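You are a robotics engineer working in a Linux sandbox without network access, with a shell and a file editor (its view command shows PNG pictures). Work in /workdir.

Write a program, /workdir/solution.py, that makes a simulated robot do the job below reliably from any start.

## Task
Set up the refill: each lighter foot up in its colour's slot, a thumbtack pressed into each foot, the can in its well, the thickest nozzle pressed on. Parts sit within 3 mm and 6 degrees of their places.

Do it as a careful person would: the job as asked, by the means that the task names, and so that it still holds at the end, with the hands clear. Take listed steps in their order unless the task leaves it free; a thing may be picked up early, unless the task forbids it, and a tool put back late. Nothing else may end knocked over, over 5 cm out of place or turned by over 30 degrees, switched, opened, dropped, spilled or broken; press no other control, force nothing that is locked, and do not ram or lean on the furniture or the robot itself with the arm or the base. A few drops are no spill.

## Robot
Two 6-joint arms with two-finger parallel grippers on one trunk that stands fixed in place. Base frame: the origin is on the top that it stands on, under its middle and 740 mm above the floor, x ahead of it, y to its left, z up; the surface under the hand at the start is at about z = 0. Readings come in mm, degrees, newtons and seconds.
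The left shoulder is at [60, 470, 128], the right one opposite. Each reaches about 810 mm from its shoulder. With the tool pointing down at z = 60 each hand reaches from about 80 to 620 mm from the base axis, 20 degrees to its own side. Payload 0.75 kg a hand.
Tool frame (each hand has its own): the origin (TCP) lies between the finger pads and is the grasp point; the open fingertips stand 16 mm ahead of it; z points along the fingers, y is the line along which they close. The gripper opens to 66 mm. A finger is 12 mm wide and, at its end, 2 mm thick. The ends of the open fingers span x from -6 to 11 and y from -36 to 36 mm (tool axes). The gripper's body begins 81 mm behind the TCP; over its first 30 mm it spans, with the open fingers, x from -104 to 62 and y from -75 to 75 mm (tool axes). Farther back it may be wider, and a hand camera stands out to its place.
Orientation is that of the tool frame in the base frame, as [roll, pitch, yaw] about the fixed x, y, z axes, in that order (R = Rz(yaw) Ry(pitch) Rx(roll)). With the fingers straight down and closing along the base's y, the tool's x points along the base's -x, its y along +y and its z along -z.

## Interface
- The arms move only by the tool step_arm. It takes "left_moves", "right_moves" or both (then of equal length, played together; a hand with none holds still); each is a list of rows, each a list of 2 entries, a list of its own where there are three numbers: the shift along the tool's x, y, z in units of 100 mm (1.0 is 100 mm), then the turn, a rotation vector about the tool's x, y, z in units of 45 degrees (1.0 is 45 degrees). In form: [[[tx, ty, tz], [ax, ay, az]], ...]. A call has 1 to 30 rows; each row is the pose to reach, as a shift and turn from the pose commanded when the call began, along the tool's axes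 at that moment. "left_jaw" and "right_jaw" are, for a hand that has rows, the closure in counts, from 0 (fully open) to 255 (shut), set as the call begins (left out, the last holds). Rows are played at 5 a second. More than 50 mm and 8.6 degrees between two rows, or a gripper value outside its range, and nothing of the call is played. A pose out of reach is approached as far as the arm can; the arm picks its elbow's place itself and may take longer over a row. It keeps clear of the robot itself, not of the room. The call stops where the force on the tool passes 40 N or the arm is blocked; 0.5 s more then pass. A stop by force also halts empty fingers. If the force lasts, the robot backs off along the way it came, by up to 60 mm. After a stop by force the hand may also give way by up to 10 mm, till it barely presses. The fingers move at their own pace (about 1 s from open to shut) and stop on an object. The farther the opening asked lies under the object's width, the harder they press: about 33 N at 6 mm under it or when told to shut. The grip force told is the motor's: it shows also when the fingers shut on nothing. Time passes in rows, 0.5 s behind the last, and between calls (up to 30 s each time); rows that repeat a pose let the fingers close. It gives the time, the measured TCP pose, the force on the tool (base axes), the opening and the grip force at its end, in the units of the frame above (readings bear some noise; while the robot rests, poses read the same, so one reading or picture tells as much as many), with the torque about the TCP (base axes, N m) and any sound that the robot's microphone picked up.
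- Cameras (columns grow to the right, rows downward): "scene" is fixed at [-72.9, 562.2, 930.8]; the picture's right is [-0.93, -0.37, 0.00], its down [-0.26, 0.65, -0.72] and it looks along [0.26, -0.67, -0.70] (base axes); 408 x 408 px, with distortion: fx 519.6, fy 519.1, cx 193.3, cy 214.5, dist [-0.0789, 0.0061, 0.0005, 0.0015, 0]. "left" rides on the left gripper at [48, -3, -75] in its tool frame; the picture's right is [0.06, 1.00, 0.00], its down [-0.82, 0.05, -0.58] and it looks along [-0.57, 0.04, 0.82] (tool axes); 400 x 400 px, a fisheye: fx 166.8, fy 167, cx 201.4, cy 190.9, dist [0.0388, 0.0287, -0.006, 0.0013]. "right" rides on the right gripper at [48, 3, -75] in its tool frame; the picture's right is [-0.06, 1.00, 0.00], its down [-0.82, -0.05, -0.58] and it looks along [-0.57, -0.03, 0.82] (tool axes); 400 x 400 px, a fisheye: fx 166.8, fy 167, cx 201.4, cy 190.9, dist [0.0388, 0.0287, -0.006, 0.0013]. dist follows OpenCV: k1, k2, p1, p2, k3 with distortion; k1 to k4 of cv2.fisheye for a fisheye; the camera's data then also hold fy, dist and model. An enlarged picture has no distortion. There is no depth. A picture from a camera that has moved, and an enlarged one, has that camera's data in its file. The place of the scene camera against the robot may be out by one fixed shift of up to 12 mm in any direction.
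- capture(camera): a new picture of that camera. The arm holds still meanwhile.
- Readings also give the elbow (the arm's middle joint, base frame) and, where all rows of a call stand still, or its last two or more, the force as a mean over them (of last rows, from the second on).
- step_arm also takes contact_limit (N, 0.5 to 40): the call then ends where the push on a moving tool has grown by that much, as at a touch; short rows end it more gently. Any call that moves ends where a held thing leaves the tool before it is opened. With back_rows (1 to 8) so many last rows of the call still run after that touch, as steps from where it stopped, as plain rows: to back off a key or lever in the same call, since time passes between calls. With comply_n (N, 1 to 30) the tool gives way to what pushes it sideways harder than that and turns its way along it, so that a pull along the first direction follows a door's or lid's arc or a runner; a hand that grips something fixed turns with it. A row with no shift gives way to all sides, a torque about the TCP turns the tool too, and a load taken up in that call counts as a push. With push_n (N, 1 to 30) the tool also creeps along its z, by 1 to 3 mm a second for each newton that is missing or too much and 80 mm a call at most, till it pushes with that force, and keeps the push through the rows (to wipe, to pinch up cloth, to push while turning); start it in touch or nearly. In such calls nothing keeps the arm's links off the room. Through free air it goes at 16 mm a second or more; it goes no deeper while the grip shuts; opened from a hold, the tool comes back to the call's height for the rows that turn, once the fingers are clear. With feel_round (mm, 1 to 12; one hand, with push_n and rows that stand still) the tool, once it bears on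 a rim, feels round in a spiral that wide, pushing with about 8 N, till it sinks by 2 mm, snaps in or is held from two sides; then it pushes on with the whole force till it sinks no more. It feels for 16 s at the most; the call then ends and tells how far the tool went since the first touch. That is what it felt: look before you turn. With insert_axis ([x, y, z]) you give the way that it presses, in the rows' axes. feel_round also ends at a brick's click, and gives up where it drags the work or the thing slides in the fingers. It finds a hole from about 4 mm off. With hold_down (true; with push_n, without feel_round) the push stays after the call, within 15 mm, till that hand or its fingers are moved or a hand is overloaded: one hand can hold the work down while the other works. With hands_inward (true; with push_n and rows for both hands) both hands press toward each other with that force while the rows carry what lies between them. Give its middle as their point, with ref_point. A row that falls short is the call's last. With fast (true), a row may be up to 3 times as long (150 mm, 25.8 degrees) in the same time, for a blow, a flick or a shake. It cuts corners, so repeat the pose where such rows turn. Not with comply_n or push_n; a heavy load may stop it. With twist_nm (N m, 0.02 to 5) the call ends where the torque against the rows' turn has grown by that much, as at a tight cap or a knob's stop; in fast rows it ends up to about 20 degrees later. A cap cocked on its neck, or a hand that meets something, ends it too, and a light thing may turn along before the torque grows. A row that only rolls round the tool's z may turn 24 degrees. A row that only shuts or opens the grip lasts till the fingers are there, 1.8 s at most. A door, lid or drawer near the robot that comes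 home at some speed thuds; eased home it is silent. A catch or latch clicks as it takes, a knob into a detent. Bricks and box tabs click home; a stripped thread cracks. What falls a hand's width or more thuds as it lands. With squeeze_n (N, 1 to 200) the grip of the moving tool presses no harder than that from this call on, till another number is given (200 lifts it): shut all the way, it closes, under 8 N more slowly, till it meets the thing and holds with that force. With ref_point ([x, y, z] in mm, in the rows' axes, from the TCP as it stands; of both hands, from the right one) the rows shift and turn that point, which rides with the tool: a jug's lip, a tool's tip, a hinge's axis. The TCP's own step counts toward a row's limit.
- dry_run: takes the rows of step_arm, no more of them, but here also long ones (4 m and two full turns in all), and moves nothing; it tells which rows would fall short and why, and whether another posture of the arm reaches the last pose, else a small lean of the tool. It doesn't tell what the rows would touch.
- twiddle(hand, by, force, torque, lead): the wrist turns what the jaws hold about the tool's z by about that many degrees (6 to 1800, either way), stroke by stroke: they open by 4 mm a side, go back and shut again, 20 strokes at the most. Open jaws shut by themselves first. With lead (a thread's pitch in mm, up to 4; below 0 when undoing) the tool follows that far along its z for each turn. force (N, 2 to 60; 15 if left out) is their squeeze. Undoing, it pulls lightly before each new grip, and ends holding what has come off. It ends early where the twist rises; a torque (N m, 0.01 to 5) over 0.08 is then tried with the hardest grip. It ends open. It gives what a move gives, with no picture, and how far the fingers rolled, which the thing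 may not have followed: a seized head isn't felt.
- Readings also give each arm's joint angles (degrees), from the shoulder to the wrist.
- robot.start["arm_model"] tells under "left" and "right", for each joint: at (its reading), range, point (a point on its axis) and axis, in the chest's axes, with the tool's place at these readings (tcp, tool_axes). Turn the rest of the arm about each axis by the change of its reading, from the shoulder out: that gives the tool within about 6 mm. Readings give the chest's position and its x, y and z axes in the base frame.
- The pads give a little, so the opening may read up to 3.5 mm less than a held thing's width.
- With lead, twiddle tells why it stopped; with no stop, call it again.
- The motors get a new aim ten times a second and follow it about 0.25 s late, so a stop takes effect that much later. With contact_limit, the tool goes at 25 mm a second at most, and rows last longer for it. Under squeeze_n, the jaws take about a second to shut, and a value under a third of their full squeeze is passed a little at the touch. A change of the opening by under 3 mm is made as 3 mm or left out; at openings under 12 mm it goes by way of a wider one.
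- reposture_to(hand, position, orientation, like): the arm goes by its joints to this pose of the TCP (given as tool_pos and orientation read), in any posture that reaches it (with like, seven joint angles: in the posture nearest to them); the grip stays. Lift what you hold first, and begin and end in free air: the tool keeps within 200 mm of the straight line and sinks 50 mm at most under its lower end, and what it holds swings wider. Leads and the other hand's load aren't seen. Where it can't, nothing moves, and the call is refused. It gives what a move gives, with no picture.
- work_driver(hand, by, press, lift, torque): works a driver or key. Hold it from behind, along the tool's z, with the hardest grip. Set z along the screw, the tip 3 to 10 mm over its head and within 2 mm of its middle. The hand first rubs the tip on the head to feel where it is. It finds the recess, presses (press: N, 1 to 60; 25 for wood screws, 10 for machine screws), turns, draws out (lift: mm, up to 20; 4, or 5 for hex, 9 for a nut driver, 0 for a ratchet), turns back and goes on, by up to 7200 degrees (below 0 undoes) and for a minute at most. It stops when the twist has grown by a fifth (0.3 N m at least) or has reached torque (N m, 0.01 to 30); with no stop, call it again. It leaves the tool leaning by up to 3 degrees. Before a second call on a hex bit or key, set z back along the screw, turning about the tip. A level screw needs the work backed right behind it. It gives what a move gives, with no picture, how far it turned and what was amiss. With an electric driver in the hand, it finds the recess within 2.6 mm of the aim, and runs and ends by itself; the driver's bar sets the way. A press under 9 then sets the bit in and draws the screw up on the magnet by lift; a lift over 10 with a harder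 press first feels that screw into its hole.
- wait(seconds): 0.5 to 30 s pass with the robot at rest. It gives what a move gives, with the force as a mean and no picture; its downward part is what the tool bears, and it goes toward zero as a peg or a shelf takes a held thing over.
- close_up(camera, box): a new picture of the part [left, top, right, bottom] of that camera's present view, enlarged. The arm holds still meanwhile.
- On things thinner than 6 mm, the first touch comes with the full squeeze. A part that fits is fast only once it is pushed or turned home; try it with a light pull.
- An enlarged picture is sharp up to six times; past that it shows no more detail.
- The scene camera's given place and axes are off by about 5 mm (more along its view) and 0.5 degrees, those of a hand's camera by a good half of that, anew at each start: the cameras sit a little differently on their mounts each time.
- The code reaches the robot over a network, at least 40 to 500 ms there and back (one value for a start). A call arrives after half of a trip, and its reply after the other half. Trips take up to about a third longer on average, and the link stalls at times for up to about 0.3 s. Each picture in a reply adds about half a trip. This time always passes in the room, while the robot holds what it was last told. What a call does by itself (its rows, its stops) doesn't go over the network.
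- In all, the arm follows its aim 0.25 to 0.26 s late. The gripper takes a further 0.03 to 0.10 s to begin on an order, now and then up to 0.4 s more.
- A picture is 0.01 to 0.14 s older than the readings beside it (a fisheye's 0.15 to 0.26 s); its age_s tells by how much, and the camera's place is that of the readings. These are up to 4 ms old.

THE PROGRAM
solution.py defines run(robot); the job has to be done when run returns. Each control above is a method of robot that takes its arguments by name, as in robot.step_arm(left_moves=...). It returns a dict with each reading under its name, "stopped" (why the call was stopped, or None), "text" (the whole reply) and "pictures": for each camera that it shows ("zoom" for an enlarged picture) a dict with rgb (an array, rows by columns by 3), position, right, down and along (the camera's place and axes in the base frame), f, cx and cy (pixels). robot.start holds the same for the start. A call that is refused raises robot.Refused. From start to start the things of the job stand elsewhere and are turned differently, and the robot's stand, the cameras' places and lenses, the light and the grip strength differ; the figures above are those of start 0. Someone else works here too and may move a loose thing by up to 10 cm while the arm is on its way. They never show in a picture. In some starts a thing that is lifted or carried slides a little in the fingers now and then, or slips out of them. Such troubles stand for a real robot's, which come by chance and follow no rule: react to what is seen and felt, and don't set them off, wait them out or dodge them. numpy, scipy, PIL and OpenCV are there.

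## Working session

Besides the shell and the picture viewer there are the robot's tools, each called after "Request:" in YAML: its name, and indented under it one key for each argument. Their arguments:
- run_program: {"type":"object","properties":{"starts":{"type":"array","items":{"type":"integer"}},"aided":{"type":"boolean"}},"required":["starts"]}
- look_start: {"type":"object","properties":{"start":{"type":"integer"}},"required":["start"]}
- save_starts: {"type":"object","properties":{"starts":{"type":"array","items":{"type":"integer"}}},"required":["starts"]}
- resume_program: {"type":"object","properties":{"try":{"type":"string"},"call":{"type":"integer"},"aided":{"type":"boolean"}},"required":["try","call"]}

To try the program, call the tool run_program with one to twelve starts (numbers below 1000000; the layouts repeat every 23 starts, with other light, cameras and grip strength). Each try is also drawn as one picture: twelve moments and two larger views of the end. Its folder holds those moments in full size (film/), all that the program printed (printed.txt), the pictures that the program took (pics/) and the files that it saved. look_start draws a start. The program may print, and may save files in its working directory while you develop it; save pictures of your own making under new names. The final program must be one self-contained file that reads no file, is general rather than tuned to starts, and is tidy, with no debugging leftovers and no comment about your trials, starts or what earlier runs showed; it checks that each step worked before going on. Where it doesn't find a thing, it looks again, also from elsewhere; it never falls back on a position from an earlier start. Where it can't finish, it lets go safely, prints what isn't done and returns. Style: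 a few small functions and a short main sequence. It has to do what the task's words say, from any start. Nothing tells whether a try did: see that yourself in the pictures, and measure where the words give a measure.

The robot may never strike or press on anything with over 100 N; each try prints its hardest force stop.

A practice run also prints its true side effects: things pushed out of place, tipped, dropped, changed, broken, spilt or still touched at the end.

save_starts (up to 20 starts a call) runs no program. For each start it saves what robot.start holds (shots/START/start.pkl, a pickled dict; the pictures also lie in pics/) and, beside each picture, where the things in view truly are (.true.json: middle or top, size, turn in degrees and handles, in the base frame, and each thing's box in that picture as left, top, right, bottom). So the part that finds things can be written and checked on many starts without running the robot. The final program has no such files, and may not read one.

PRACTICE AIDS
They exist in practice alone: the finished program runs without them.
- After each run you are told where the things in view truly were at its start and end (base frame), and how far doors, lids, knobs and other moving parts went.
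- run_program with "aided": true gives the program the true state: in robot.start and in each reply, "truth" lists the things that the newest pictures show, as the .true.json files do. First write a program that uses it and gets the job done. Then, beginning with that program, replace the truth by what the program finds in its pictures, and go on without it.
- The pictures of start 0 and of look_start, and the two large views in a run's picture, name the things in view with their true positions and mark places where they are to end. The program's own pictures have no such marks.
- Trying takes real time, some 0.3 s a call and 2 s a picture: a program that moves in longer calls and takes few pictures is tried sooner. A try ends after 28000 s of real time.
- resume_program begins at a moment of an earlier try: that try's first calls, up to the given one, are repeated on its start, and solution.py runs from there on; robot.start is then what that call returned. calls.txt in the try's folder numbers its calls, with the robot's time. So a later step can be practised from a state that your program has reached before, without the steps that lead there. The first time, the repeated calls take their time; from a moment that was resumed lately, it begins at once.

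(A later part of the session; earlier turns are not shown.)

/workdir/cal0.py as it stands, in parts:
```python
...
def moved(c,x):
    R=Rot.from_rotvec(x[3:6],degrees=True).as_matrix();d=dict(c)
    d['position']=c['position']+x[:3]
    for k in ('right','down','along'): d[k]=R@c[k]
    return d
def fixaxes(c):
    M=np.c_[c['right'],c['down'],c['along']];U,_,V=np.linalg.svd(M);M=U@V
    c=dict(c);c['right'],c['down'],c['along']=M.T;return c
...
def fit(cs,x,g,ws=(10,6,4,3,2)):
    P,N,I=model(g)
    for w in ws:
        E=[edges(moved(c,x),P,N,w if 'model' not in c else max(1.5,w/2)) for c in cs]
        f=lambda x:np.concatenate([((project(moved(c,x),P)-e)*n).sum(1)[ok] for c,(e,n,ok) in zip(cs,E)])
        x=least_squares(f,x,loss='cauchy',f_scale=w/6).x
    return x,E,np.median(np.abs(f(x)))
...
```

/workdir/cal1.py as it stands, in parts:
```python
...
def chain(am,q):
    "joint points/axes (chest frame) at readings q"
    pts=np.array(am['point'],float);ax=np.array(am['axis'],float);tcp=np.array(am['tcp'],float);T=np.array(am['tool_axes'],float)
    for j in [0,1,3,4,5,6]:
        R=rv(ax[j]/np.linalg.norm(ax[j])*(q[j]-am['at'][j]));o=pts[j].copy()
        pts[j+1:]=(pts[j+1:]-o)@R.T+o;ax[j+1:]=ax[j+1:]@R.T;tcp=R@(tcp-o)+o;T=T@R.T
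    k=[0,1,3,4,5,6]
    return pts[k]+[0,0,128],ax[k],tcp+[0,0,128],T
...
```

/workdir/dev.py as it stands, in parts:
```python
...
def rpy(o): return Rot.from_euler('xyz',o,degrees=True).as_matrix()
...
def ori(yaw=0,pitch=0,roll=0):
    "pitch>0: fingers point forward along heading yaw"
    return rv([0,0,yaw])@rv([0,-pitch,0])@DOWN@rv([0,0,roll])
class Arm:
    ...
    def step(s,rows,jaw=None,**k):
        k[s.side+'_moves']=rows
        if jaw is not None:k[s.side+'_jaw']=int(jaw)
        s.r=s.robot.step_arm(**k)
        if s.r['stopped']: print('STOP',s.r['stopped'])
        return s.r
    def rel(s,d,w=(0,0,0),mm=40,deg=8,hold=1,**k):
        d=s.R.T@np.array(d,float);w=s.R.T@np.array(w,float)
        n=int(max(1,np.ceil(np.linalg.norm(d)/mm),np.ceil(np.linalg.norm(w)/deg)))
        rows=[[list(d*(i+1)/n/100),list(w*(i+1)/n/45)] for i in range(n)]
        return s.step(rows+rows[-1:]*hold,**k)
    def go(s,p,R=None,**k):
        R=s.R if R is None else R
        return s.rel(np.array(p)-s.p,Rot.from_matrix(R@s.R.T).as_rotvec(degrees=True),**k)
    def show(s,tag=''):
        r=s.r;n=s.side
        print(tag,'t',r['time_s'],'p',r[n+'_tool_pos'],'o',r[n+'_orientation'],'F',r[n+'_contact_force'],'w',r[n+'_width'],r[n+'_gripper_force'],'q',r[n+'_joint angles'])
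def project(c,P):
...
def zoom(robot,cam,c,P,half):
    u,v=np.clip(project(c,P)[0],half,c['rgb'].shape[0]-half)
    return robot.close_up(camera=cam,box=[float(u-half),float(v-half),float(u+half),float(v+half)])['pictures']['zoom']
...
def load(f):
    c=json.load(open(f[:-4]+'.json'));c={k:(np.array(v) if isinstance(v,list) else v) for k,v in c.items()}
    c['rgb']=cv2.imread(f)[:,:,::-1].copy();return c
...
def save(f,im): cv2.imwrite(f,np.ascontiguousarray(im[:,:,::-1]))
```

```bash
cd /workdir; grep -v '^left\|^right_\|^chest\|^right j' runs/008_start8/printed.txt | head -110
```

```text
 t 3.5 p [360.8, -128.9, 112.2] o [179.6, 40.6, -150.2] F [0.1, 1.1, 3.9] w 66.1 0.1 q [55.7, 3.9, 0.0, 118.2, -40.2, 25.6, 57.4]
wait [-0.2 -0.1 -0.5] [0.2 1.  3.2]
wait [-0.5  0.1 -0.9] [0.5 0.7 2.1]
wait [-0.6  0.  -1.3] [ 0.9 -0.2  2.6]
wait [-0.7 -0.3 -1.7] [-0.3 -0.1  2.9]
0 0.5 [-0.2  0.  -0.2] [-0.9 -0.3  1.7] [179.8, 40.4, -150.0]
0 1.0 [-0.2  0.  -0.3] [-1.5 -0.7  1.9] [179.8, 40.4, -150.0]
0 1.5 [-0.1 -0.2 -1.3] [-1.8 -1.2  1.1] [179.9, 40.3, -149.9]
0 2.0 [ 0.5 -0.5 -1.5] [-1.3 -0.4  2.3] [179.9, 40.3, -149.8]
0 2.5 [ 0.5 -0.5 -1.6] [-1.1 -1.2  1.9] [179.9, 40.3, -149.8]
0 3.0 [ 1.5 -1.2 -1.9] [-1.5 -1.2  1.8] [-180.0, 40.3, -149.8]
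0 2.5 [ 1.5 -1.1 -1.9] [-1.5 -1.6  1.7] [-180.0, 40.3, -149.8]
0 2.0 [ 1.7 -1.2 -1.9] [-0.8 -0.2  1.9] [179.9, 40.3, -150.0]
0 1.5 [ 1.7 -1.2 -2. ] [-0.8 -0.4  1.6] [179.9, 40.3, -149.9]
0 1.0 [ 1.6 -1.2 -2.1] [ 0.2 -0.8  2.4] [179.9, 40.3, -149.9]
0 0.5 [ 1.1 -0.8 -2.2] [ 0.5 -1.4  0.7] [179.8, 40.3, -150.0]
0 0.0 [ 1.1 -0.8 -2.3] [-0.1 -0.8  0.9] [179.8, 40.3, -150.0]
0 -0.5 [ 0.   0.  -2.3] [1.6 1.6 1.2] [179.7, 40.3, -150.1]
0 -1.0 [-0.1 -0.1 -2.4] [2.2 0.8 1. ] [179.7, 40.3, -150.1]
0 1.0 [-0.1 -0.1 -2.5] [-0.9  0.5 -0.2] [179.8, 40.3, -150.0]
0 3.0 [ 0.8 -0.9 -2.6] [-1.6 -2.3  0.8] [-180.0, 40.2, -149.8]
0 1.0 [ 0.9 -0.9 -2.5] [-0.8 -0.7  2.1] [179.9, 40.2, -149.9]
0 -1.0 [-0.1 -0.1 -2.5] [1.8 0.7 0.2] [179.7, 40.3, -150.1]
0 0.0 [-0.2 -0.2 -2.7] [0.2 2.3 0.7] [179.7, 40.3, -150.1]
1 0.5 [-0.1  0.   0. ] [-0.5 -1.  -0.6] [179.7, 40.3, -150.1]
1 1.0 [-0.1  0.  -0.1] [ 0.1 -1.  -0.3] [179.7, 40.3, -150.1]
1 1.5 [-0.1  0.  -0.1] [-0.8 -2.2  1. ] [179.7, 40.3, -150.1]
1 2.0 [-0.1  0.1 -0.1] [-2.  -2.7  0.8] [179.7, 40.3, -150.1]
1 2.5 [-0.6  0.7 -0.9] [-1.9 -3.8 -0.2] [179.8, 40.2, -150.0]
1 3.0 [-0.5  0.8 -0.8] [-1.7 -4.  -0.1] [179.8, 40.2, -150.0]
1 2.5 [-0.5  0.9 -0.7] [-2.8 -3.7 -0.3] [179.8, 40.2, -150.0]
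1 2.0 [-0.5  0.9 -0.7] [-0.3 -0.6  0.4] [179.8, 40.2, -150.0]
1 1.5 [-0.5  0.9 -0.7] [ 0.2 -1.  -0.4] [179.8, 40.2, -150.0]
1 1.0 [-0.5  0.9 -0.7] [ 0.4 -1.  -1. ] [179.8, 40.2, -150.0]
1 0.5 [-0.5  0.9 -0.8] [-0.1  1.2  0. ] [179.8, 40.2, -150.0]
1 0.0 [-0.5  0.9 -0.8] [-0.2  1.4  0.3] [179.8, 40.2, -150.0]
1 -0.5 [-0.5  0.9 -0.8] [ 0.4  0.2 -0.3] [179.8, 40.2, -150.0]
1 -1.0 [-0.8  0.8 -1.1] [2.8 3.1 0. ] [-180.0, 40.1, -149.7]
1 1.0 [-0.8  0.8 -1.1] [-1.1 -3.3 -0.6] [-180.0, 40.1, -149.7]
1 3.0 [-0.7  0.7 -1. ] [-2.2 -3.8  0.1] [179.9, 40.1, -149.9]
1 1.0 [-0.7  0.8 -1. ] [-0.1  0.   0.7] [179.9, 40.1, -149.9]
1 -1.0 [-0.7  0.5 -1.2] [2.1 4.4 1.3] [-180.0, 40.1, -149.8]
1 0.0 [-0.7  0.5 -1.2] [0.5 1.1 0. ] [-180.0, 40.1, -149.8]
2 0.5 [-0.1 -0.1  0. ] [ 0.8  0.7 -0.9] [-180.0, 40.1, -149.8]
2 1.0 [-0.3 -0.1 -0.2] [-0.3  0.8 -1.5] [-180.0, 40.0, -149.8]
2 1.5 [-0.3 -0.1 -0.2] [ 0.3  1.2 -1.5] [-180.0, 40.0, -149.8]
2 2.0 [-0.1 -0.2 -0.5] [ 1.4  0.4 -2. ] [-180.0, 39.9, -149.7]
2 2.5 [-0.1 -0.3 -0.4] [ 0.6  0.7 -1.5] [-180.0, 39.9, -149.7]
2 3.0 [-0.5 -0.5 -0.7] [ 0.8 -0.9 -2.7] [-179.9, 39.8, -149.6]
2 2.5 [-0.4 -0.5 -0.5] [-0.1  0.4 -1.5] [-180.0, 39.8, -149.6]
2 2.0 [-0.3 -0.5 -0.4] [0.3 0.6 0.2] [-179.9, 39.8, -149.6]
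2 1.5 [-0.2 -0.5 -0.3] [0.3 0.7 0. ] [-179.9, 39.8, -149.6]
2 1.0 [-0.1 -0.5 -0.1] [-1.  -0.8 -0.6] [-179.9, 39.9, -149.6]
2 0.5 [ 0.  -0.5 -0.1] [-0.7 -0.8  1. ] [-179.9, 39.9, -149.6]
2 0.0 [ 0.  -0.5  0. ] [-1.4  0.   0.6] [-179.9, 39.9, -149.6]
2 -0.5 [ 0.2 -0.5  0.4] [-0.2 -0.5 -0.2] [-179.8, 40.0, -149.6]
2 -1.0 [ 0.2 -0.5  0.3] [-0.4  0.3  0.7] [-179.8, 40.0, -149.6]
2 1.0 [ 0.2 -0.5  0.3] [ 0.4  2.  -0.8] [-179.8, 40.0, -149.6]
2 3.0 [-0.4 -1.2 -0.6] [-1.3 -0.8 -3.2] [-179.7, 39.6, -149.5]
2 1.0 [ 0.1 -1.3 -0.2] [ 0.6  0.4 -0.2] [-179.8, 39.8, -149.7]
2 -1.0 [ 0.3 -0.8  0.6] [-0.8  0.3  2.7] [-179.8, 40.0, -149.7]
2 0.0 [ 0.3 -0.8  0.6] [0.2 0.7 1.1] [-179.8, 40.0, -149.7]
 t 68.6 p [301.1, -498.7, 56.1] o [-179.9, 0.2, -180.0] F [-2.8, 0.2, 1.7] w 13.9 0.2 q [-6.7, -11.2, 0.0, 137.5, -0.1, 53.4, -6.7]
STOP stopped in row 4 (right hand): the force on the tool changed by as much as was asked; the commanded pose now lies on the row's line, as far along as the tool got
touch t 70.0 p [303.5, -499.4, 49.6] o [-179.8, 0.3, -180.0] F [3.8, 0.2, -4.2] w 13.9 0.1 q [-6.8, -9.8, 0.0, 137.7, -0.2, 51.8, -6.7]
time_s: 70.0
stopped in row 4 (right hand): the force on the tool changed by as much as was asked; the commanded pose now lies on the row's line, as far along as the tool got
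 t 71.5 p [301.7, -499.9, 50.3] o [179.9, -0.1, -179.9] F [0.4, 1.0, -2.9] w 13.9 0.1 q [-7.1, -9.9, 0.0, 137.7, 0.1, 52.4, -7.2]
down t 72.5 p [301.7, -499.9, 50.3] o [179.9, -0.1, -179.9] F [0.6, -0.2, 0.7] w 13.9 0.1 q [-7.1, -9.9, 0.0, 137.7, 0.1, 52.4, -7.2]
down t 73.4 p [302.4, -499.9, 50.3] o [180.0, 0.1, -179.9] F [0.9, -0.3, 2.6] w 13.9 0.0 q [-7.1, -9.9, 0.0, 137.7, 0.1, 52.2, -7.2]
down t 74.4 p [303.1, -500.1, 50.1] o [180.0, 0.3, -179.9] F [-0.3, -0.1, 3.5] w 13.9 0.0 q [-7.1, -9.9, 0.0, 137.7, 0.1, 51.9, -7.3]
down t 75.3 p [303.6, -500.0, 49.6] o [180.0, 0.4, -179.9] F [0.3, -0.2, 3.4] w 13.9 0.0 q [-7.1, -9.8, 0.0, 137.8, 0.1, 51.7, -7.3]
down t 76.3 p [303.9, -500.0, 49.3] o [180.0, 0.5, -179.9] F [-0.2, -0.3, 3.1] w 13.9 0.1 q [-7.1, -9.8, 0.0, 137.8, 0.1, 51.5, -7.3]
down t 77.2 p [304.8, -500.1, 48.0] o [-180.0, 0.6, -179.9] F [0.8, 0.0, 3.5] w 13.9 0.0 q [-7.1, -9.5, 0.0, 137.8, 0.1, 51.2, -7.3]
up t 78.2 p [304.6, -500.1, 47.9] o [-180.0, 0.6, -179.9] F [3.3, 0.3, 0.9] w 13.9 0.1 q [-7.1, -9.5, 0.0, 137.8, 0.1, 51.2, -7.3]
up t 79.2 p [304.4, -500.1, 47.8] o [-180.0, 0.5, -179.9] F [-0.5, 0.4, -0.1] w 13.9 0.1 q [-7.1, -9.5, 0.0, 137.9, 0.1, 51.2, -7.3]
up t 80.1 p [302.8, -500.1, 47.9] o [179.9, 0.1, -179.9] F [1.8, -0.4, -2.0] w 13.9 0.1 q [-7.1, -9.5, 0.0, 137.9, 0.1, 51.6, -7.3]
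up t 81.1 p [302.8, -500.1, 47.9] o [179.9, 0.1, -179.9] F [0.6, -0.7, -2.1] w 13.9 0.1 q [-7.1, -9.5, 0.0, 137.9, 0.1, 51.6, -7.3]
up t 82.0 p [302.0, -499.8, 48.0] o [179.9, -0.1, -179.9] F [3.2, -1.3, -3.4] w 13.9 0.0 q [-7.1, -9.5, 0.0, 137.9, 0.1, 51.9, -7.3]
up t 83.0 p [301.1, -499.8, 48.1] o [179.9, -0.4, -179.9] F [2.1, -0.3, -4.3] w 13.9 0.0 q [-7.1, -9.5, 0.0, 137.9, 0.1, 52.1, -7.3]
up t 83.9 p [300.5, -499.7, 48.8] o [179.9, -0.5, -179.9] F [1.5, 0.1, -5.6] w 13.9 0.1 q [-7.1, -9.7, 0.0, 137.8, 0.1, 52.4, -7.3]
up t 84.9 p [300.1, -499.8, 49.3] o [179.9, -0.5, -179.9] F [0.6, -0.5, -5.0] w 13.9 0.1 q [-7.1, -9.8, 0.0, 137.8, 0.1, 52.6, -7.3]
 t 85.8 p [300.9, -500.0, 51.2] o [179.9, -0.1, -179.9] F [3.2, -1.0, -1.4] w 13.9 0.0 q [-7.1, -10.2, 0.0, 137.8, 0.1, 52.6, -7.3]
STOP stopped in row 15 (right hand): the force on the tool changed by as much as was asked; the commanded pose now lies on the row's line, as far along as the tool got
touch t 89.5 p [306.1, -500.8, 16.6] o [-179.9, 1.2, 179.9] F [3.8, -0.6, 2.9] w 13.6 0.0 q [-7.1, -4.6, 0.0, 140.5, 0.0, 43.0, -7.0]
time_s: 89.5
stopped in row 15 (right hand): the force on the tool changed by as much as was asked; the commanded pose now lies on the row's line, as far along as the tool got
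 t 91.1 p [305.7, -500.8, 16.7] o [-179.8, 1.2, 179.9] F [5.9, -0.6, -1.2] w 13.9 0.0 q [-7.1, -4.7, 0.0, 140.6, -0.1, 43.0, -7.0]
down t 92.0 p [305.6, -500.8, 16.6] o [-179.8, 1.2, 179.9] F [4.5, -0.7, 2.2] w 13.9 0.1 q [-7.1, -4.7, 0.0, 140.6, -0.1, 42.9, -7.0]
down t 93.0 p [305.6, -500.8, 16.6] o [-179.8, 1.2, 179.9] F [2.5, -0.6, 7.0] w 13.6 0.0 q [-7.1, -4.7, 0.0, 140.6, -0.1, 42.9, -7.0]
down t 94.0 p [305.6, -500.8, 16.5] o [-179.8, 1.2, 179.9] F [1.7, -1.1, 11.0] w 13.6 0.0 q [-7.1, -4.7, 0.0, 140.7, -0.1, 42.8, -6.9]
down t 94.9 p [305.6, -500.9, 16.5] o [-179.8, 1.3, 179.9] F [-1.4, 0.1, 16.5] w 13.6 0.1 q [-7.1, -4.7, 0.0, 140.7, -0.1, 42.7, -6.9]
down t 96.1 p [305.6, -500.8, 16.4] o [-179.8, 1.4, 179.9] F [-4.0, 2.0, 18.2] w 13.6 0.1 q [-7.1, -4.8, 0.0, 140.8, -0.1, 42.6, -6.9]
down t 97.0 p [305.6, -500.8, 16.4] o [-179.8, 1.4, 179.8] F [-6.5, 1.3, 22.5] w 13.6 0.0 q [-7.1, -4.8, 0.0, 140.8, -0.1, 42.6, -6.9]
up t 98.0 p [305.6, -500.8, 16.4] o [-179.8, 1.4, 179.8] F [-6.0, 0.5, 19.7] w 13.6 0.0 q [-7.1, -4.8, 0.0, 140.8, -0.1, 42.6, -6.9]
up t 98.9 p [305.6, -500.8, 16.5] o [-179.8, 1.4, 179.8] F [-1.9, 0.8, 13.8] w 13.6 0.0 q [-7.1, -4.8, 0.0, 140.8, -0.1, 42.6, -6.9]
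up t 99.9 p [305.6, -500.8, 16.5] o [-179.8, 1.4, 179.8] F [-3.7, 0.7, 9.4] w 13.6 0.1 q [-7.1, -4.8, 0.0, 140.8, -0.1, 42.7, -6.9]
up t 100.8 p [305.6, -500.8, 16.6] o [-179.8, 1.4, 179.8] F [-1.8, 0.4, 4.8] w 13.9 0.1 q [-7.1, -4.8, 0.0, 140.8, -0.1, 42.7, -6.9]
up t 101.8 p [305.6, -500.8, 16.7] o [-179.8, 1.3, 179.8] F [-0.3, -0.7, 0.6] w 13.9 0.1 q [-7.1, -4.8, 0.0, 140.7, -0.1, 42.8, -6.9]
up t 102.7 p [303.7, -500.6, 16.7] o [-179.8, 0.8, 179.8] F [0.6, -0.2, -0.8] w 13.9 0.1 q [-7.1, -4.8, 0.0, 140.7, -0.1, 43.3, -6.9]
up t 103.7 p [303.2, -500.5, 16.6] o [-179.8, 0.6, 179.8] F [0.9, 0.0, -1.8] w 13.9 0.0 q [-7.1, -4.8, 0.0, 140.7, -0.1, 43.5, -6.9]
up t 104.7 p [302.6, -500.4, 16.7] o [-179.9, 0.4, 179.8] F [0.3, 0.1, -3.9] w 13.9 0.1 q [-7.1, -4.8, 0.0, 140.7, -0.1, 43.7, -6.9]
 t 105.6 p [297.2, -499.4, 47.6] o [-180.0, -0.3, 180.0] F [-1.4, 0.8, -4.1] w 13.9 0.0 q [-7.0, -10.2, 0.0, 138.7, -0.1, 51.9, -7.0]
 t 106.5 p [305.0, -500.8, 31.7] o [-179.9, 0.9, -179.9] F [0.2, -1.0, 2.8] w 13.9 0.0 q [-7.2, -7.1, 0.0, 139.4, 0.0, 46.9, -7.4]
push t 108.9 p [304.9, -501.0, 24.8] o [180.0, 1.1, -179.9] F [2.1, 0.2, 3.8] w 13.9 0.1 q [-7.4, -6.1, 0.0, 140.1, 0.2, 45.0, -7.6]
time_s: 108.9
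push t 111.3 p [305.3, -500.9, 16.6] o [-180.0, 1.0, 180.0] F [-0.2, 0.2, 5.7] w 13.9 0.1 q [-7.4, -4.6, 0.0, 140.5, 0.2, 43.1, -7.6]
push t 113.6 p [305.2, -500.9, 16.4] o [-180.0, 1.1, -180.0] F [-4.3, 0.1, 16.5] w 13.6 0.0 q [-7.4, -4.6, 0.0, 140.6, 0.2, 43.0, -7.6]
 t 114.6 p [299.7, -500.2, 37.3] o [179.8, -0.2, 180.0] F [0.3, 0.5, -5.3] w 13.9 0.1 q [-7.3, -8.3, 0.0, 139.2, 0.2, 49.4, -7.6]
```

```bash
cd /workdir; cat > solution.py <<'E'
import sys,os,time,pickle; sys.path.insert(0,'/workdir')
from dev import *
from cal1 import chain
def run(robot):
    a=Arm(robot,'right');am=robot.start['arm_model']['right']
    R=ori(0,40)
    a.go([340,-130,200],R);a.go([340,-130,110],R);a.show()
    a.r=robot.wait(seconds=20);a.show()
    pts,ax,tcp,T=chain(am,a.r['right_joint angles'])
    J=np.r_[np.cross(ax,tcp-pts).T*np.pi/180,ax.T];log=[]
    c=robot.capture(camera='right')['pictures']['right']
    for j in range(6):
        cum=0;st=[.05,.05,.05,.1,.1,.15][j]
        for s in [1]*14+[-1]*28+[1]*20+[-1]*6:
            d=J[:,j]*s*st;cum+=s*st
            a.rel(d[:3],d[3:],hold=1)
            z=zoom(robot,'right',c,[340,-130,35],45) if j<3 else None
            log.append((j,cum,a.r,z))
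    pickle.dump((robot.start,J,c,log),open('log.pkl','wb'))
E
```

```text
(no output)
```

Request:
run_program:
  starts: [8]

```text
start 8: the program ran to its end; ended at 432 s after 616 calls; force stops 0; side effects: none; picture: runs/009_start8/film.png
truly, at the start (base frame, mm): empty lighter middle [168.0, -326.0, 7.0], turned 16.0 degrees; empty lighter middle [256.0, -386.0, 7.0], turned -24.0 degrees; empty lighter middle [370.0, -418.0, 7.0], turned -21.0 degrees; small gas can middle [357.0, 91.0, 70.0], turned -80.0 degrees; thumbtack middle [439.0, -174.0, 4.0], turned -84.0 degrees; thumbtack middle [282.0, 1.0, 4.0], turned 52.0 degrees; burner tube middle [335.0, 295.0, 104.0], turned -90.0 degrees; wind shield middle [335.0, 295.0, 109.0], turned -90.0 degrees; scrap tray middle [265.0, 455.0, 9.0], turned -90.0 degrees; bench burner middle [335.0, 295.0, 38.0], turned -90.0 degrees; burner leaflet middle [614.0, 325.0, 133.0], turned -90.0 degrees; refill leaflet middle [581.0, -310.0, 133.0], turned -92.0 degrees; sooty jet middle [295.0, 165.0, 21.0], turned -90.0 degrees; new jet middle [255.0, 165.0, 21.0], turned -90.0 degrees
truly, at the end (base frame, mm): empty lighter middle [168.0, -326.0, 7.0], turned 16.0 degrees; empty lighter middle [370.0, -418.0, 7.0], turned -21.0 degrees; small gas can middle [357.0, 91.0, 70.0], turned -80.0 degrees; thumbtack middle [447.0, -257.0, 4.0], turned -22.0 degrees; thumbtack middle [439.0, -174.0, 4.0], turned -84.0 degrees; thumbtack middle [282.0, 1.0, 4.0], turned 52.0 degrees; burner tube middle [335.0, 295.0, 104.0], turned -90.0 degrees; wind shield middle [335.0, 295.0, 109.0], turned -90.0 degrees; refill leaflet middle [581.0, -310.0, 133.0], turned -92.0 degrees; scrap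 tray middle [265.0, 455.0, 9.0], turned -90.0 degrees; bench burner middle [335.0, 295.0, 38.0], turned -90.0 degrees; sooty jet middle [295.0, 165.0, 21.0], turned -90.0 degrees; new jet middle [255.0, 165.0, 21.0], turned -90.0 degrees; burner leaflet middle [614.0, 325.0, 133.0], turned -90.0 degrees
 t 3.6 p [342.9, -126.3, 116.5] o [179.3, 40.4, 179.1] F [0.0, 1.3, 3.8] w 66.1 0.1 q [65.9, 10.4, 0.0, 108.3, -47.5, 53.2, 93.4]
 t 24.1 p [341.7, -126.8, 112.0] o [179.3, 40.5, 179.5] F [-0.3, 0.4, 0.2] w 66.1 0.0 q [66.0, 10.5, 0.0, 109.1, -48.1, 52.4, 94.1]
```

```bash
cd /workdir; cat > plot.py <<'E'
import numpy as np,cv2
def plot(series,w=640,h=480,title=''):
    im=np.full((h,w,3),255,np.uint8);A=np.vstack(series);lo,hi=A.min(0),A.max(0);d=(hi-lo)*.05+1e-9;lo=lo-d;hi=hi+d
    f=lambda p:(int(50+(p[0]-lo[0])/(hi[0]-lo[0])*(w-60)),int(h-25-(p[1]-lo[1])/(hi[1]-lo[1])*(h-45)))
    for k in range(2):
        st=10**np.floor(np.log10((hi-lo)[k]/2));st*=2 if (hi-lo)[k]/st>12 else 1
        for v in np.arange(np.ceil(lo[k]/st)*st,hi[k],st):
            a,b=(f([v,lo[1]]),f([v,hi[1]])) if k==0 else (f([lo[0],v]),f([hi[0],v]))
            cv2.line(im,a,b,(225,225,225));cv2.putText(im,'%.3g'%round(v,6),(a[0]-12,h-8) if k==0 else (2,a[1]),0,.35,(0,0,0))
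    for s,col in zip(series,[(255,0,0),(0,0,255),(0,150,0),(0,150,255),(200,0,200),(0,0,0)]*3):
        p=np.array([f(q) for q in s]);cv2.polylines(im,[p],False,col,1,cv2.LINE_AA)
        for q in p: cv2.circle(im,tuple(map(int,q)),2,col,-1)
    cv2.putText(im,title,(60,14),0,.5,(0,0,0));return im
E
cat > an1.py <<'E'
from cal0 import *
from plot import plot
st,J,c0,log=pickle.load(open('runs/009_start8/log.pkl','rb'))
_,g=pickle.load(open('tmp/cal0.pkl','rb'))
ims=[];x=np.array([-1,-8.5,-1.5,3.4,1.3,-3.8])
for j in range(6):
    L=[l for l in log if l[0]==j];r0=L[0][2];S=[];S2=[];S3=[];S4=[];t0=None
    for _,cum,r,z in L:
        d=np.r_[np.array(r['right_tool_pos'])-r0['right_tool_pos'],Rot.from_matrix(rpy(r['right_orientation'])@rpy(r0['right_orientation']).T).as_rotvec(degrees=True)]
        S.append([cum,np.linalg.solve(J,d)[j]]);S2.append([cum,r['right_joint angles'][[0,1,3,4,5,6][j]]-r0['right_joint angles'][[0,1,3,4,5,6][j]]])
        if z is not None:
            z=fixaxes(z);x,E,res=fit([z],x,g,(10,5,3,2));m=moved(z,x)
            tp=lambda m:m['position']+m['along']*88-m['down']*18
            if t0 is None:t0=tp(m);u0=tp(z)
            v=J[:3,j]/(J[:3,j]@J[:3,j]);S3.append([cum,(tp(m)-t0)@v]);S4.append([cum,(tp(z)-u0)@v])
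    ims.append(plot([np.array(s) for s in (S,S2,S3,S4) if s],title=f'joint {j} {np.linalg.norm(J[:3,j]):.1f}mm/deg blue:cart red:jointreading green:true orange:cam'))
cv2.imwrite('tmp/a.png',np.vstack([np.hstack(ims[:3]),np.hstack(ims[3:])]))
E
python3 an1.py
```

```text
(no output)
```

View /workdir/tmp/a.png

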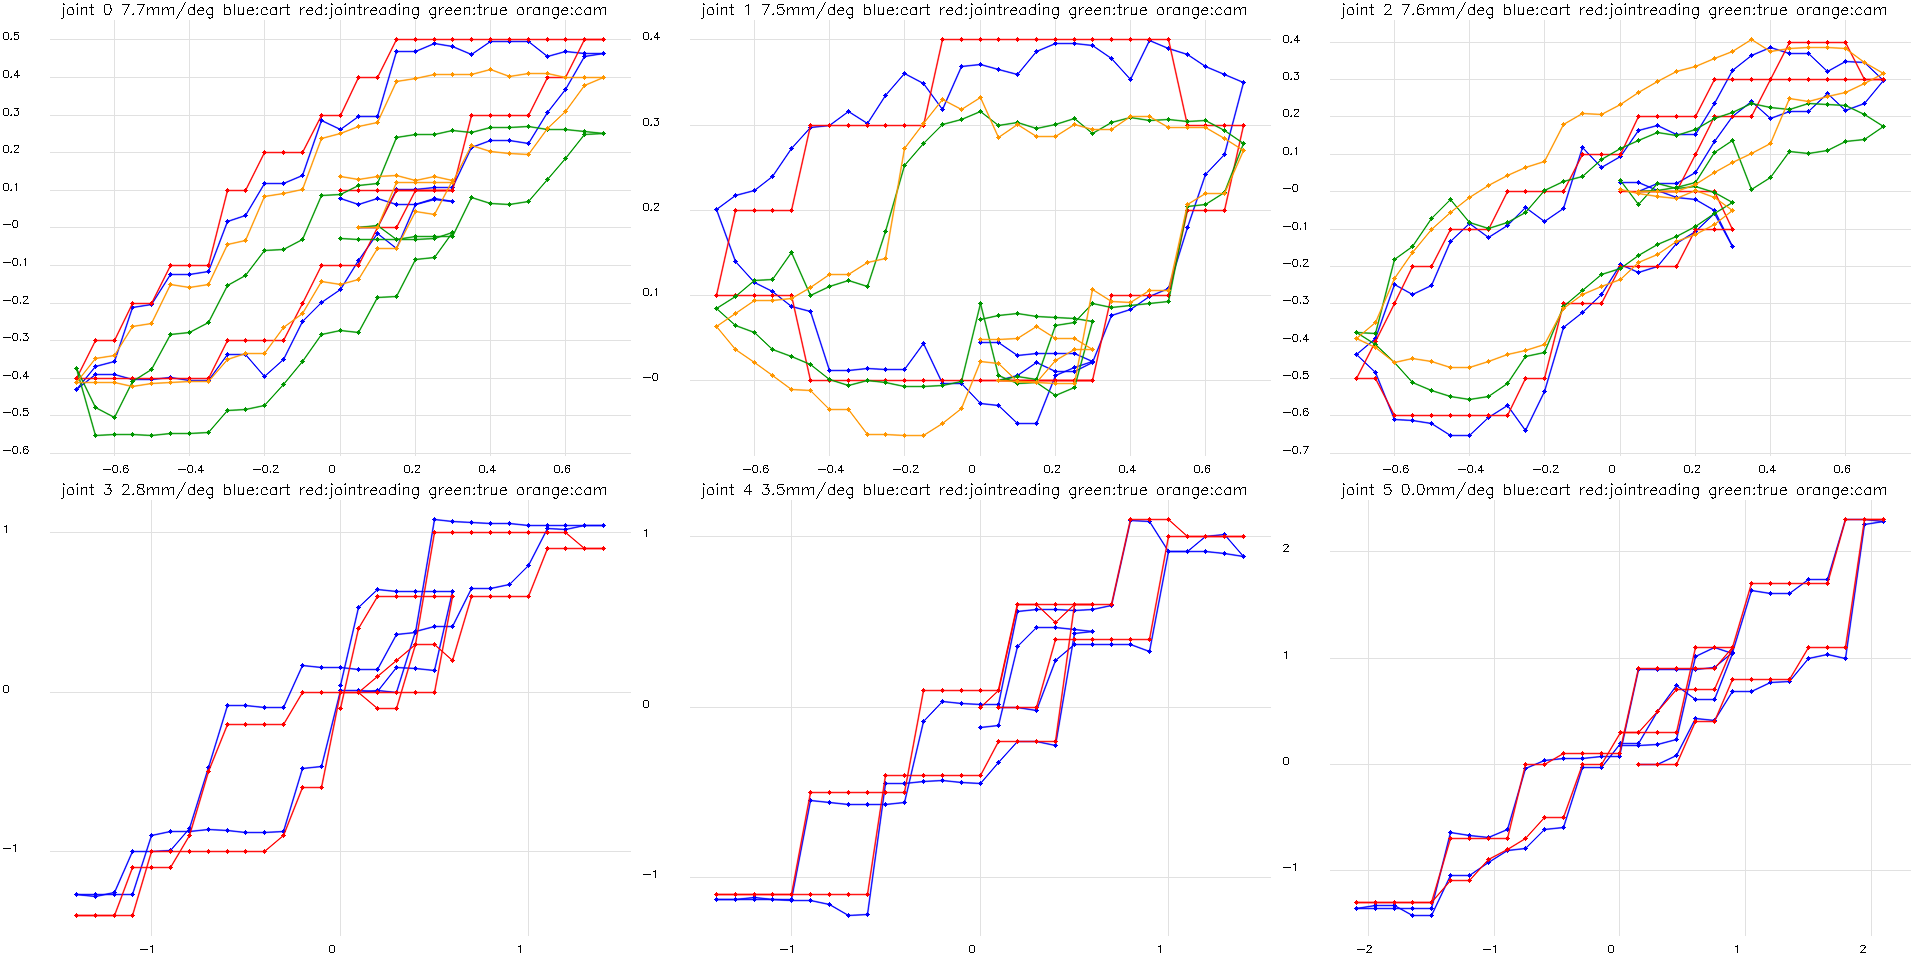

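```bash
cd /workdir; cat > solution.py <<'E'
import sys,os,time,pickle; sys.path.insert(0,'/workdir')
from dev import *
from cal1 import chain
def run(robot):
    a=Arm(robot,'right');am=robot.start['arm_model']['right']
    R=ori(0,45);rng=np.random.default_rng(0)
    a.go([340,-130,200],R);a.go([340,-130,100],R);a.show()
    a.r=robot.wait(seconds=10);a.show()
    pts,ax,tcp,T=chain(am,a.r['right_joint angles'])
    J=np.r_[np.cross(ax,tcp-pts).T*np.pi/180,ax.T];R=a.R
    print(J, np.linalg.solve(J,[0,0,-10,0,0,0]))
    def play(ds):
        a.step([[list(R.T@d[:3]/100),list(R.T@d[3:]/45)] for d in ds])
    U=np.array([0,0,1.,0,0,0]);cur=np.zeros(6)
    band=np.array([.25,.6,.35,.5,.5,.6])
    sg=np.sign(np.linalg.solve(J,-U));sg[0]=1
    def trial(name,fn,n=10):
        nonlocal cur
        E=[];E2=[]
        for i in range(n):
            o=np.r_[rng.uniform(-1.5,1.5,2),0,0,0,0];d=o-cur;cur=o
            fn(d);E.append(a.p-o[:3])
            a.r=robot.wait(seconds=2);E2.append(a.p-o[:3])
        print(name,'mean',np.mean(E,0),'sd',np.std(E,0),'later',np.mean(E2,0)-np.mean(E,0),np.std(np.array(E2)-E,0))
    trial('plain',lambda d:play([d,d]))
    trial('stroke15 fast',lambda d:play([d+U*15]*3+[d+U*10,d+U*5,d,d]))
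    trial('stroke15 slow',lambda d:play([d+U*15]*3+[d+U*k for k in np.arange(13.5,-.1,-1.5)]))
    V=-J@(sg*band*3)
    print(V)
    trial('jointstroke+',lambda d:play([d+V+U*5]*3+[d+(V+U*5)*k for k in (.8,.6,.4,.2,0,0)]))
    trial('jointstroke slow',lambda d:play([d+V+U*5]*3+[d+(V+U*5)*k for k in np.linspace(.9,0,10)]))
    trial('jointstroke step',lambda d:play([d+V+U*5]*3+[d,d]))
    trial('dither1',lambda d:play([d+J@(sg*band)*k*(-1)**i for i,k in enumerate(np.linspace(4,0,24))]))
    trial('dither2',lambda d:play([d+J@(sg*band)*k*(-1)**(i//2) for i,k in enumerate(np.linspace(2.5,0,30))]))
    trial('dither3',lambda d:play([d+J@(sg*band)*k*(-1)**i for i,k in enumerate(np.linspace(3,0,12))]))
E
```

```text
(no output)
```

Request:
run_program:
  starts: [8,15,3]

```text
start 8: the program ran to its end; ended at 524 s after 183 calls; force stops 0; side effects: none; picture: runs/010_start8/film.png
truly, at the start (base frame, mm): empty lighter middle [168.0, -326.0, 7.0], turned 16.0 degrees; empty lighter middle [256.0, -386.0, 7.0], turned -24.0 degrees; empty lighter middle [370.0, -418.0, 7.0], turned -21.0 degrees; small gas can middle [357.0, 91.0, 70.0], turned -80.0 degrees; thumbtack middle [439.0, -174.0, 4.0], turned -84.0 degrees; thumbtack middle [282.0, 1.0, 4.0], turned 52.0 degrees; burner tube middle [335.0, 295.0, 104.0], turned -90.0 degrees; wind shield middle [335.0, 295.0, 109.0], turned -90.0 degrees; scrap tray middle [265.0, 455.0, 9.0], turned -90.0 degrees; bench burner middle [335.0, 295.0, 38.0], turned -90.0 degrees; burner leaflet middle [614.0, 325.0, 133.0], turned -90.0 degrees; refill leaflet middle [581.0, -310.0, 133.0], turned -92.0 degrees; sooty jet middle [295.0, 165.0, 21.0], turned -90.0 degrees; new jet middle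 [255.0, 165.0, 21.0], turned -90.0 degrees
truly, at the end (base frame, mm): empty lighter middle [168.0, -326.0, 7.0], turned 16.0 degrees; empty lighter middle [370.0, -418.0, 7.0], turned -21.0 degrees; small gas can middle [357.0, 91.0, 70.0], turned -80.0 degrees; thumbtack middle [447.0, -257.0, 4.0], turned -22.0 degrees; thumbtack middle [439.0, -174.0, 4.0], turned -84.0 degrees; thumbtack middle [282.0, 1.0, 4.0], turned 52.0 degrees; burner tube middle [335.0, 295.0, 104.0], turned -90.0 degrees; wind shield middle [335.0, 295.0, 109.0], turned -90.0 degrees; refill leaflet middle [581.0, -310.0, 133.0], turned -92.0 degrees; scrap tray middle [265.0, 455.0, 9.0], turned -90.0 degrees; bench burner middle [335.0, 295.0, 38.0], turned -90.0 degrees; sooty jet middle [295.0, 165.0, 21.0], turned -90.0 degrees; new jet middle [255.0, 165.0, 21.0], turned -90.0 degrees; burner leaflet middle [614.0, 325.0, 133.0], turned -90.0 degrees
 t 3.5 p [342.7, -125.9, 105.8] o [178.8, 45.5, 179.1] F [-0.1, 1.4, 3.7] w 66.1 0.1 q [67.8, 11.6, 0.0, 111.5, -56.5, 51.9, 102.9]
 t 14.1 p [341.8, -126.3, 103.6] o [179.2, 45.4, 179.5] F [-0.5, 0.3, 0.8] w 66.1 0.0 q [67.8, 11.7, 0.0, 111.8, -56.6, 51.8, 103.0]
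[[-6.   -0.16 -2.02 -1.87  0.56 -0.  ]
 [ 4.92 -0.39 -4.94 -0.6  -3.4  -0.  ]
 [ 0.   -7.41 -5.33 -1.91  0.52 -0.  ]
 [ 0.   -0.93 -0.93  0.32 -0.68  0.71]
 [ 0.    0.38  0.38  0.77 -0.22  0.01]
 [ 1.    0.    0.   -0.55 -0.7  -0.7 ]] [ 0.    1.05  0.74 -1.18 -0.98  1.9 ]
plain mean [ 341.2  -126.12  102.07] sd [0.78 1.   0.77] later [-0.   -0.02 -0.1 ] [0.1  0.22 0.21]
stroke15 fast mean [ 342.03 -124.98  106.16] sd [0.61 0.57 0.34] later [-0.22 -0.29 -0.72] [0.15 0.16 0.15]
stroke15 slow mean [ 342.1  -125.1   106.27] sd [0.57 0.66 0.42] later [-0.16 -0.33 -1.  ] [0.19 0.28 0.27]
[ 4.92 -3.8  16.86  0.8  -0.26 -1.36]
jointstroke+ mean [ 342.79 -126.12  106.23] sd [0.29 0.5  0.37] later [-0.25 -0.25 -0.62] [0.1  0.17 0.11]
jointstroke slow mean [ 343.09 -125.74  106.35] sd [0.32 0.32 0.48] later [-0.38 -0.28 -0.84] [0.18 0.19 0.34]
jointstroke step mean [ 342.4  -125.85  106.04] sd [0.56 0.56 0.29] later [-0.11 -0.26 -0.74] [0.23 0.12 0.16]
dither1 mean [ 340.62 -126.76   99.73] sd [0.46 0.6  0.56] later [0.05 0.09 0.18] [0.05 0.14 0.12]
dither2 mean [ 340.78 -126.7    99.5 ] sd [0.27 0.41 0.52] later [0.05 0.1  0.21] [0.05 0.14 0.12]
dither3 mean [ 340.29 -127.11   98.89] sd [0.52 0.4  0.59] later [0.07 0.13 0.29] [0.08 0.11 0.11]

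start 15: the program ran to its end; ended at 598 s after 183 calls; force stops 0; side effects: none; picture: runs/010_start15/film.png
truly, at the start (base frame, mm): empty lighter middle [235.0, -390.0, 7.0], turned 40.0 degrees; empty lighter middle [331.0, -402.0, 7.0], turned -7.0 degrees; empty lighter middle [419.0, -368.0, 7.0], turned 6.0 degrees; small gas can middle [307.0, 53.0, 70.0], turned 158.0 degrees; thumbtack middle [209.0, 15.0, 4.0], turned -129.0 degrees; thumbtack middle [281.0, -282.0, 4.0], turned 167.0 degrees; thumbtack middle [410.0, -290.0, 4.0], turned -124.0 degrees; burner tube middle [335.0, 295.0, 104.0], turned -90.0 degrees; wind shield middle [335.0, 295.0, 109.0], turned -90.0 degrees; scrap tray middle [265.0, 455.0, 9.0], turned -90.0 degrees; bench burner middle [335.0, 295.0, 38.0], turned -90.0 degrees; burner leaflet middle [614.0, 325.0, 133.0], turned -90.0 degrees; sooty jet middle [295.0, 165.0, 21.0], turned -90.0 degrees; new jet middle [255.0, 165.0, 21.0], turned -90.0 degrees
truly, at the end (base frame, mm): empty lighter middle [235.0, -390.0, 7.0], turned 40.0 degrees; empty lighter middle [331.0, -402.0, 7.0], turned -7.0 degrees; empty lighter middle [419.0, -368.0, 7.0], turned 6.0 degrees; small gas can middle [307.0, 53.0, 70.0], turned 158.0 degrees; thumbtack middle [281.0, -282.0, 4.0], turned 167.0 degrees; thumbtack middle [410.0, -290.0, 4.0], turned -124.0 degrees; burner tube middle [335.0, 295.0, 104.0], turned -90.0 degrees; wind shield middle [335.0, 295.0, 109.0], turned -90.0 degrees; scrap tray middle [265.0, 455.0, 9.0], turned -90.0 degrees; refill leaflet middle [589.0, -151.0, 133.0], turned -80.0 degrees; bench burner middle [335.0, 295.0, 38.0], turned -90.0 degrees; burner leaflet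 middle [614.0, 325.0, 133.0], turned -90.0 degrees; sooty jet middle [295.0, 165.0, 21.0], turned -90.0 degrees; new jet middle [255.0, 165.0, 21.0], turned -90.0 degrees
 t 4.4 p [342.9, -125.6, 106.4] o [179.0, 45.5, 179.2] F [0.0, 1.6, 3.6] w 66.1 0.1 q [67.7, 11.6, 0.0, 111.4, -56.3, 52.0, 102.6]
 t 15.4 p [341.8, -126.0, 103.8] o [179.2, 45.5, 179.6] F [0.4, 0.2, 1.8] w 66.1 0.1 q [67.8, 11.8, 0.0, 111.7, -56.6, 51.9, 102.9]
[[-6.   -0.16 -2.02 -1.87  0.55  0.  ]
 [ 4.92 -0.39 -4.94 -0.6  -3.4  -0.  ]
 [ 0.   -7.42 -5.33 -1.91  0.53  0.  ]
 [ 0.   -0.93 -0.93  0.32 -0.68  0.71]
 [ 0.    0.38  0.38  0.77 -0.22  0.01]
 [ 1.    0.    0.   -0.55 -0.7  -0.7 ]] [ 0.    1.05  0.74 -1.17 -0.98  1.9 ]
plain mean [ 341.07 -125.61  103.11] sd [0.79 1.1  0.42] later [-0.06 -0.01 -0.13] [0.09 0.23 0.22]
stroke15 fast mean [ 340.8  -124.34  107.21] sd [0.86 0.58 0.35] later [-0.05 -0.36 -0.78] [0.07 0.09 0.21]
stroke15 slow mean [ 340.97 -124.49  107.26] sd [0.69 0.5  0.37] later [-0.2  -0.25 -0.73] [0.17 0.21 0.15]
[ 4.92 -3.8  16.86  0.8  -0.26 -1.36]
jointstroke+ mean [ 341.72 -125.36  106.65] sd [0.53 0.6  0.77] later [-0.19 -0.16 -0.68] [0.11 0.14 0.21]
jointstroke slow mean [ 341.65 -125.35  107.13] sd [0.37 0.27 0.42] later [-0.26 -0.17 -0.86] [0.16 0.12 0.29]
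jointstroke step mean [ 340.95 -125.17  107.52] sd [0.65 0.48 0.55] later [-0.18 -0.14 -0.78] [0.22 0.25 0.17]
dither1 mean [ 339.51 -125.52   99.5 ] sd [0.48 0.68 0.57] later [0.04 0.05 0.25] [0.08 0.15 0.17]
dither2 mean [ 339.57 -125.48  100.12] sd [0.26 0.84 0.52] later [0.08 0.08 0.22] [0.07 0.19 0.19]
dither3 mean [ 339.46 -125.67   99.29] sd [0.48 0.62 0.53] later [0.08 0.12 0.29] [0.09 0.21 0.17]

start 3: the program ran to its end; ended at 528 s after 183 calls; force stops 0; side effects: none; picture: runs/010_start3/film.png
truly, at the start (base frame, mm): empty lighter middle [183.0, -277.0, 7.0], turned 42.0 degrees; empty lighter middle [314.0, -400.0, 7.0], turned -10.0 degrees; empty lighter middle [389.0, -363.0, 7.0], turned -26.0 degrees; small gas can middle [230.0, 38.0, 70.0], turned 99.0 degrees; thumbtack middle [442.0, -55.0, 4.0], turned -22.0 degrees; thumbtack middle [222.0, 138.0, 4.0], turned 35.0 degrees; thumbtack middle [300.0, -29.0, 4.0], turned 163.0 degrees; burner tube middle [335.0, 295.0, 104.0], turned -90.0 degrees; wind shield middle [335.0, 295.0, 109.0], turned -90.0 degrees; scrap tray middle [265.0, 455.0, 9.0], turned -90.0 degrees; bench burner middle [335.0, 295.0, 38.0], turned -90.0 degrees; burner leaflet middle [614.0, 325.0, 133.0], turned -90.0 degrees; sooty jet middle [295.0, 165.0, 21.0], turned -90.0 degrees; new jet middle [255.0, 165.0, 21.0], turned -90.0 degrees; refill leaflet middle [601.0, -163.0, 133.0], turned -96.0 degrees
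truly, at the end (base frame, mm): empty lighter middle [183.0, -277.0, 7.0], turned 42.0 degrees; empty lighter middle [389.0, -363.0, 7.0], turned -26.0 degrees; small gas can middle [230.0, 38.0, 70.0], turned 99.0 degrees; thumbtack middle [442.0, -55.0, 4.0], turned -22.0 degrees; thumbtack middle [222.0, 138.0, 4.0], turned 35.0 degrees; thumbtack middle [300.0, -29.0, 4.0], turned 163.0 degrees; burner tube middle [335.0, 295.0, 104.0], turned -90.0 degrees; wind shield middle [335.0, 295.0, 109.0], turned -90.0 degrees; scrap tray middle [265.0, 455.0, 9.0], turned -90.0 degrees; bench burner middle [335.0, 295.0, 38.0], turned -90.0 degrees; refill leaflet middle [601.0, -163.0, 133.0], turned -96.0 degrees; burner leaflet middle [614.0, 325.0, 133.0], turned -90.0 degrees; sooty jet middle [295.0, 165.0, 21.0], turned -90.0 degrees; new jet middle [255.0, 165.0, 21.0], turned -90.0 degrees
 t 3.3 p [342.3, -130.5, 101.2] o [-179.9, 45.5, 179.6] F [0.3, 0.8, 3.2] w 66.0 0.0 q [67.7, 11.9, 0.0, 112.2, -56.8, 52.2, 103.3]
 t 13.9 p [341.7, -131.1, 98.9] o [-179.5, 45.4, -179.9] F [0.0, -0.2, 2.1] w 66.0 0.1 q [67.7, 12.0, 0.0, 112.5, -56.9, 52.1, 103.3]
[[-5.91 -0.19 -2.05 -1.88  0.55  0.  ]
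 [ 4.92 -0.47 -5.01 -0.64 -3.39 -0.  ]
 [ 0.   -7.34 -5.23 -1.9   0.59  0.  ]
 [ 0.   -0.93 -0.93  0.31 -0.69  0.71]
 [ 0.    0.38  0.38  0.76 -0.23 -0.01]
 [ 1.    0.    0.   -0.57 -0.69 -0.7 ]] [-0.    1.08  0.71 -1.17 -0.98  1.9 ]
plain mean [ 341.78 -130.68   95.64] sd [0.7  1.19 1.51] later [-0.03 -0.02 -0.14] [0.16 0.23 0.23]
stroke15 fast mean [ 342.49 -129.32   98.75] sd [0.42 0.63 0.42] later [-0.15 -0.24 -0.56] [0.12 0.14 0.22]
stroke15 slow mean [ 342.84 -130.13   99.17] sd [0.39 0.5  0.57] later [-0.16 -0.34 -0.75] [0.19 0.12 0.23]
[ 4.93 -3.62 16.73  0.8  -0.27 -1.37]
jointstroke+ mean [ 343.17 -130.56   99.02] sd [0.45 0.28 0.42] later [-0.23 -0.2  -0.8 ] [0.15 0.18 0.19]
jointstroke slow mean [ 343.26 -130.35   99.17] sd [0.21 0.32 0.49] later [-0.31 -0.16 -0.78] [0.28 0.21 0.24]
jointstroke step mean [ 343.01 -130.53   99.12] sd [0.76 1.01 0.75] later [-0.25 -0.18 -0.69] [0.14 0.15 0.16]
dither1 mean [ 341.66 -131.34   92.14] sd [0.4  1.03 0.87] later [0.03 0.06 0.18] [0.09 0.19 0.15]
dither2 mean [ 341.11 -131.49   92.04] sd [0.42 0.76 0.35] later [0.04 0.11 0.19] [0.11 0.19 0.11]
dither3 mean [ 341.14 -131.11   91.99] sd [0.71 0.78 0.78] later [0.04 0.08 0.2 ] [0.08 0.12 0.1 ]
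```

```bash
cd /workdir; cat > an2.py <<'E'
from dev import *
log=pickle.load(open('runs/006_start15/log.pkl','rb'))
def plane(c,p,R,ax,off,lo,hi,s):
    a=np.arange(lo[0],hi[0],1/s);b=np.arange(lo[1],hi[1],1/s);A,B=np.meshgrid(a,b)
    P=np.zeros((A.size,3));P[:,ax]=A.ravel();P[:,2]=B.ravel();P[:,1-ax]=off
    uv=project(c,P@R.T+p).astype(np.float32).reshape(A.shape+(2,))
    im=cv2.remap(c['rgb'],uv[...,0],uv[...,1],cv2.INTER_CUBIC);im=(255*(im/255.)**.55).astype(np.uint8);o=im.copy()
    st=20 if s<6 else 5
    for v in range(lo[0],hi[0],st): j=int((v-lo[0])*s);cv2.line(o,(j,0),(j,2000),(0,255,255));cv2.putText(im,str(v),(j,10),0,.35,(255,0,0))
    for v in range(lo[1],hi[1],st): j=int((v-lo[1])*s);cv2.line(o,(0,j),(2000,j),(0,255,255));cv2.putText(im,str(v),(0,j),0,.35,(255,0,0))
    return cv2.addWeighted(im,.8,o,.2,0)
p,R,c=log[0];a=plane(c,p,R,0,0,(-160,-240),(100,40),3)
p,R,c=log[7];b=plane(c,p,R,1,0,(-120,-240),(140,40),3)
p,R,c=log[2];d=plane(c,p,R,0,0,(-45,-55),(33,29),10)
p,R,c=log[5];e=plane(c,p,R,1,0,(-40,-55),(38,29),10)
save('tmp/a.png',np.vstack([np.hstack([a,b]),np.hstack([d,e])]))
E
python3 an2.py
```

```text
(no output)
```

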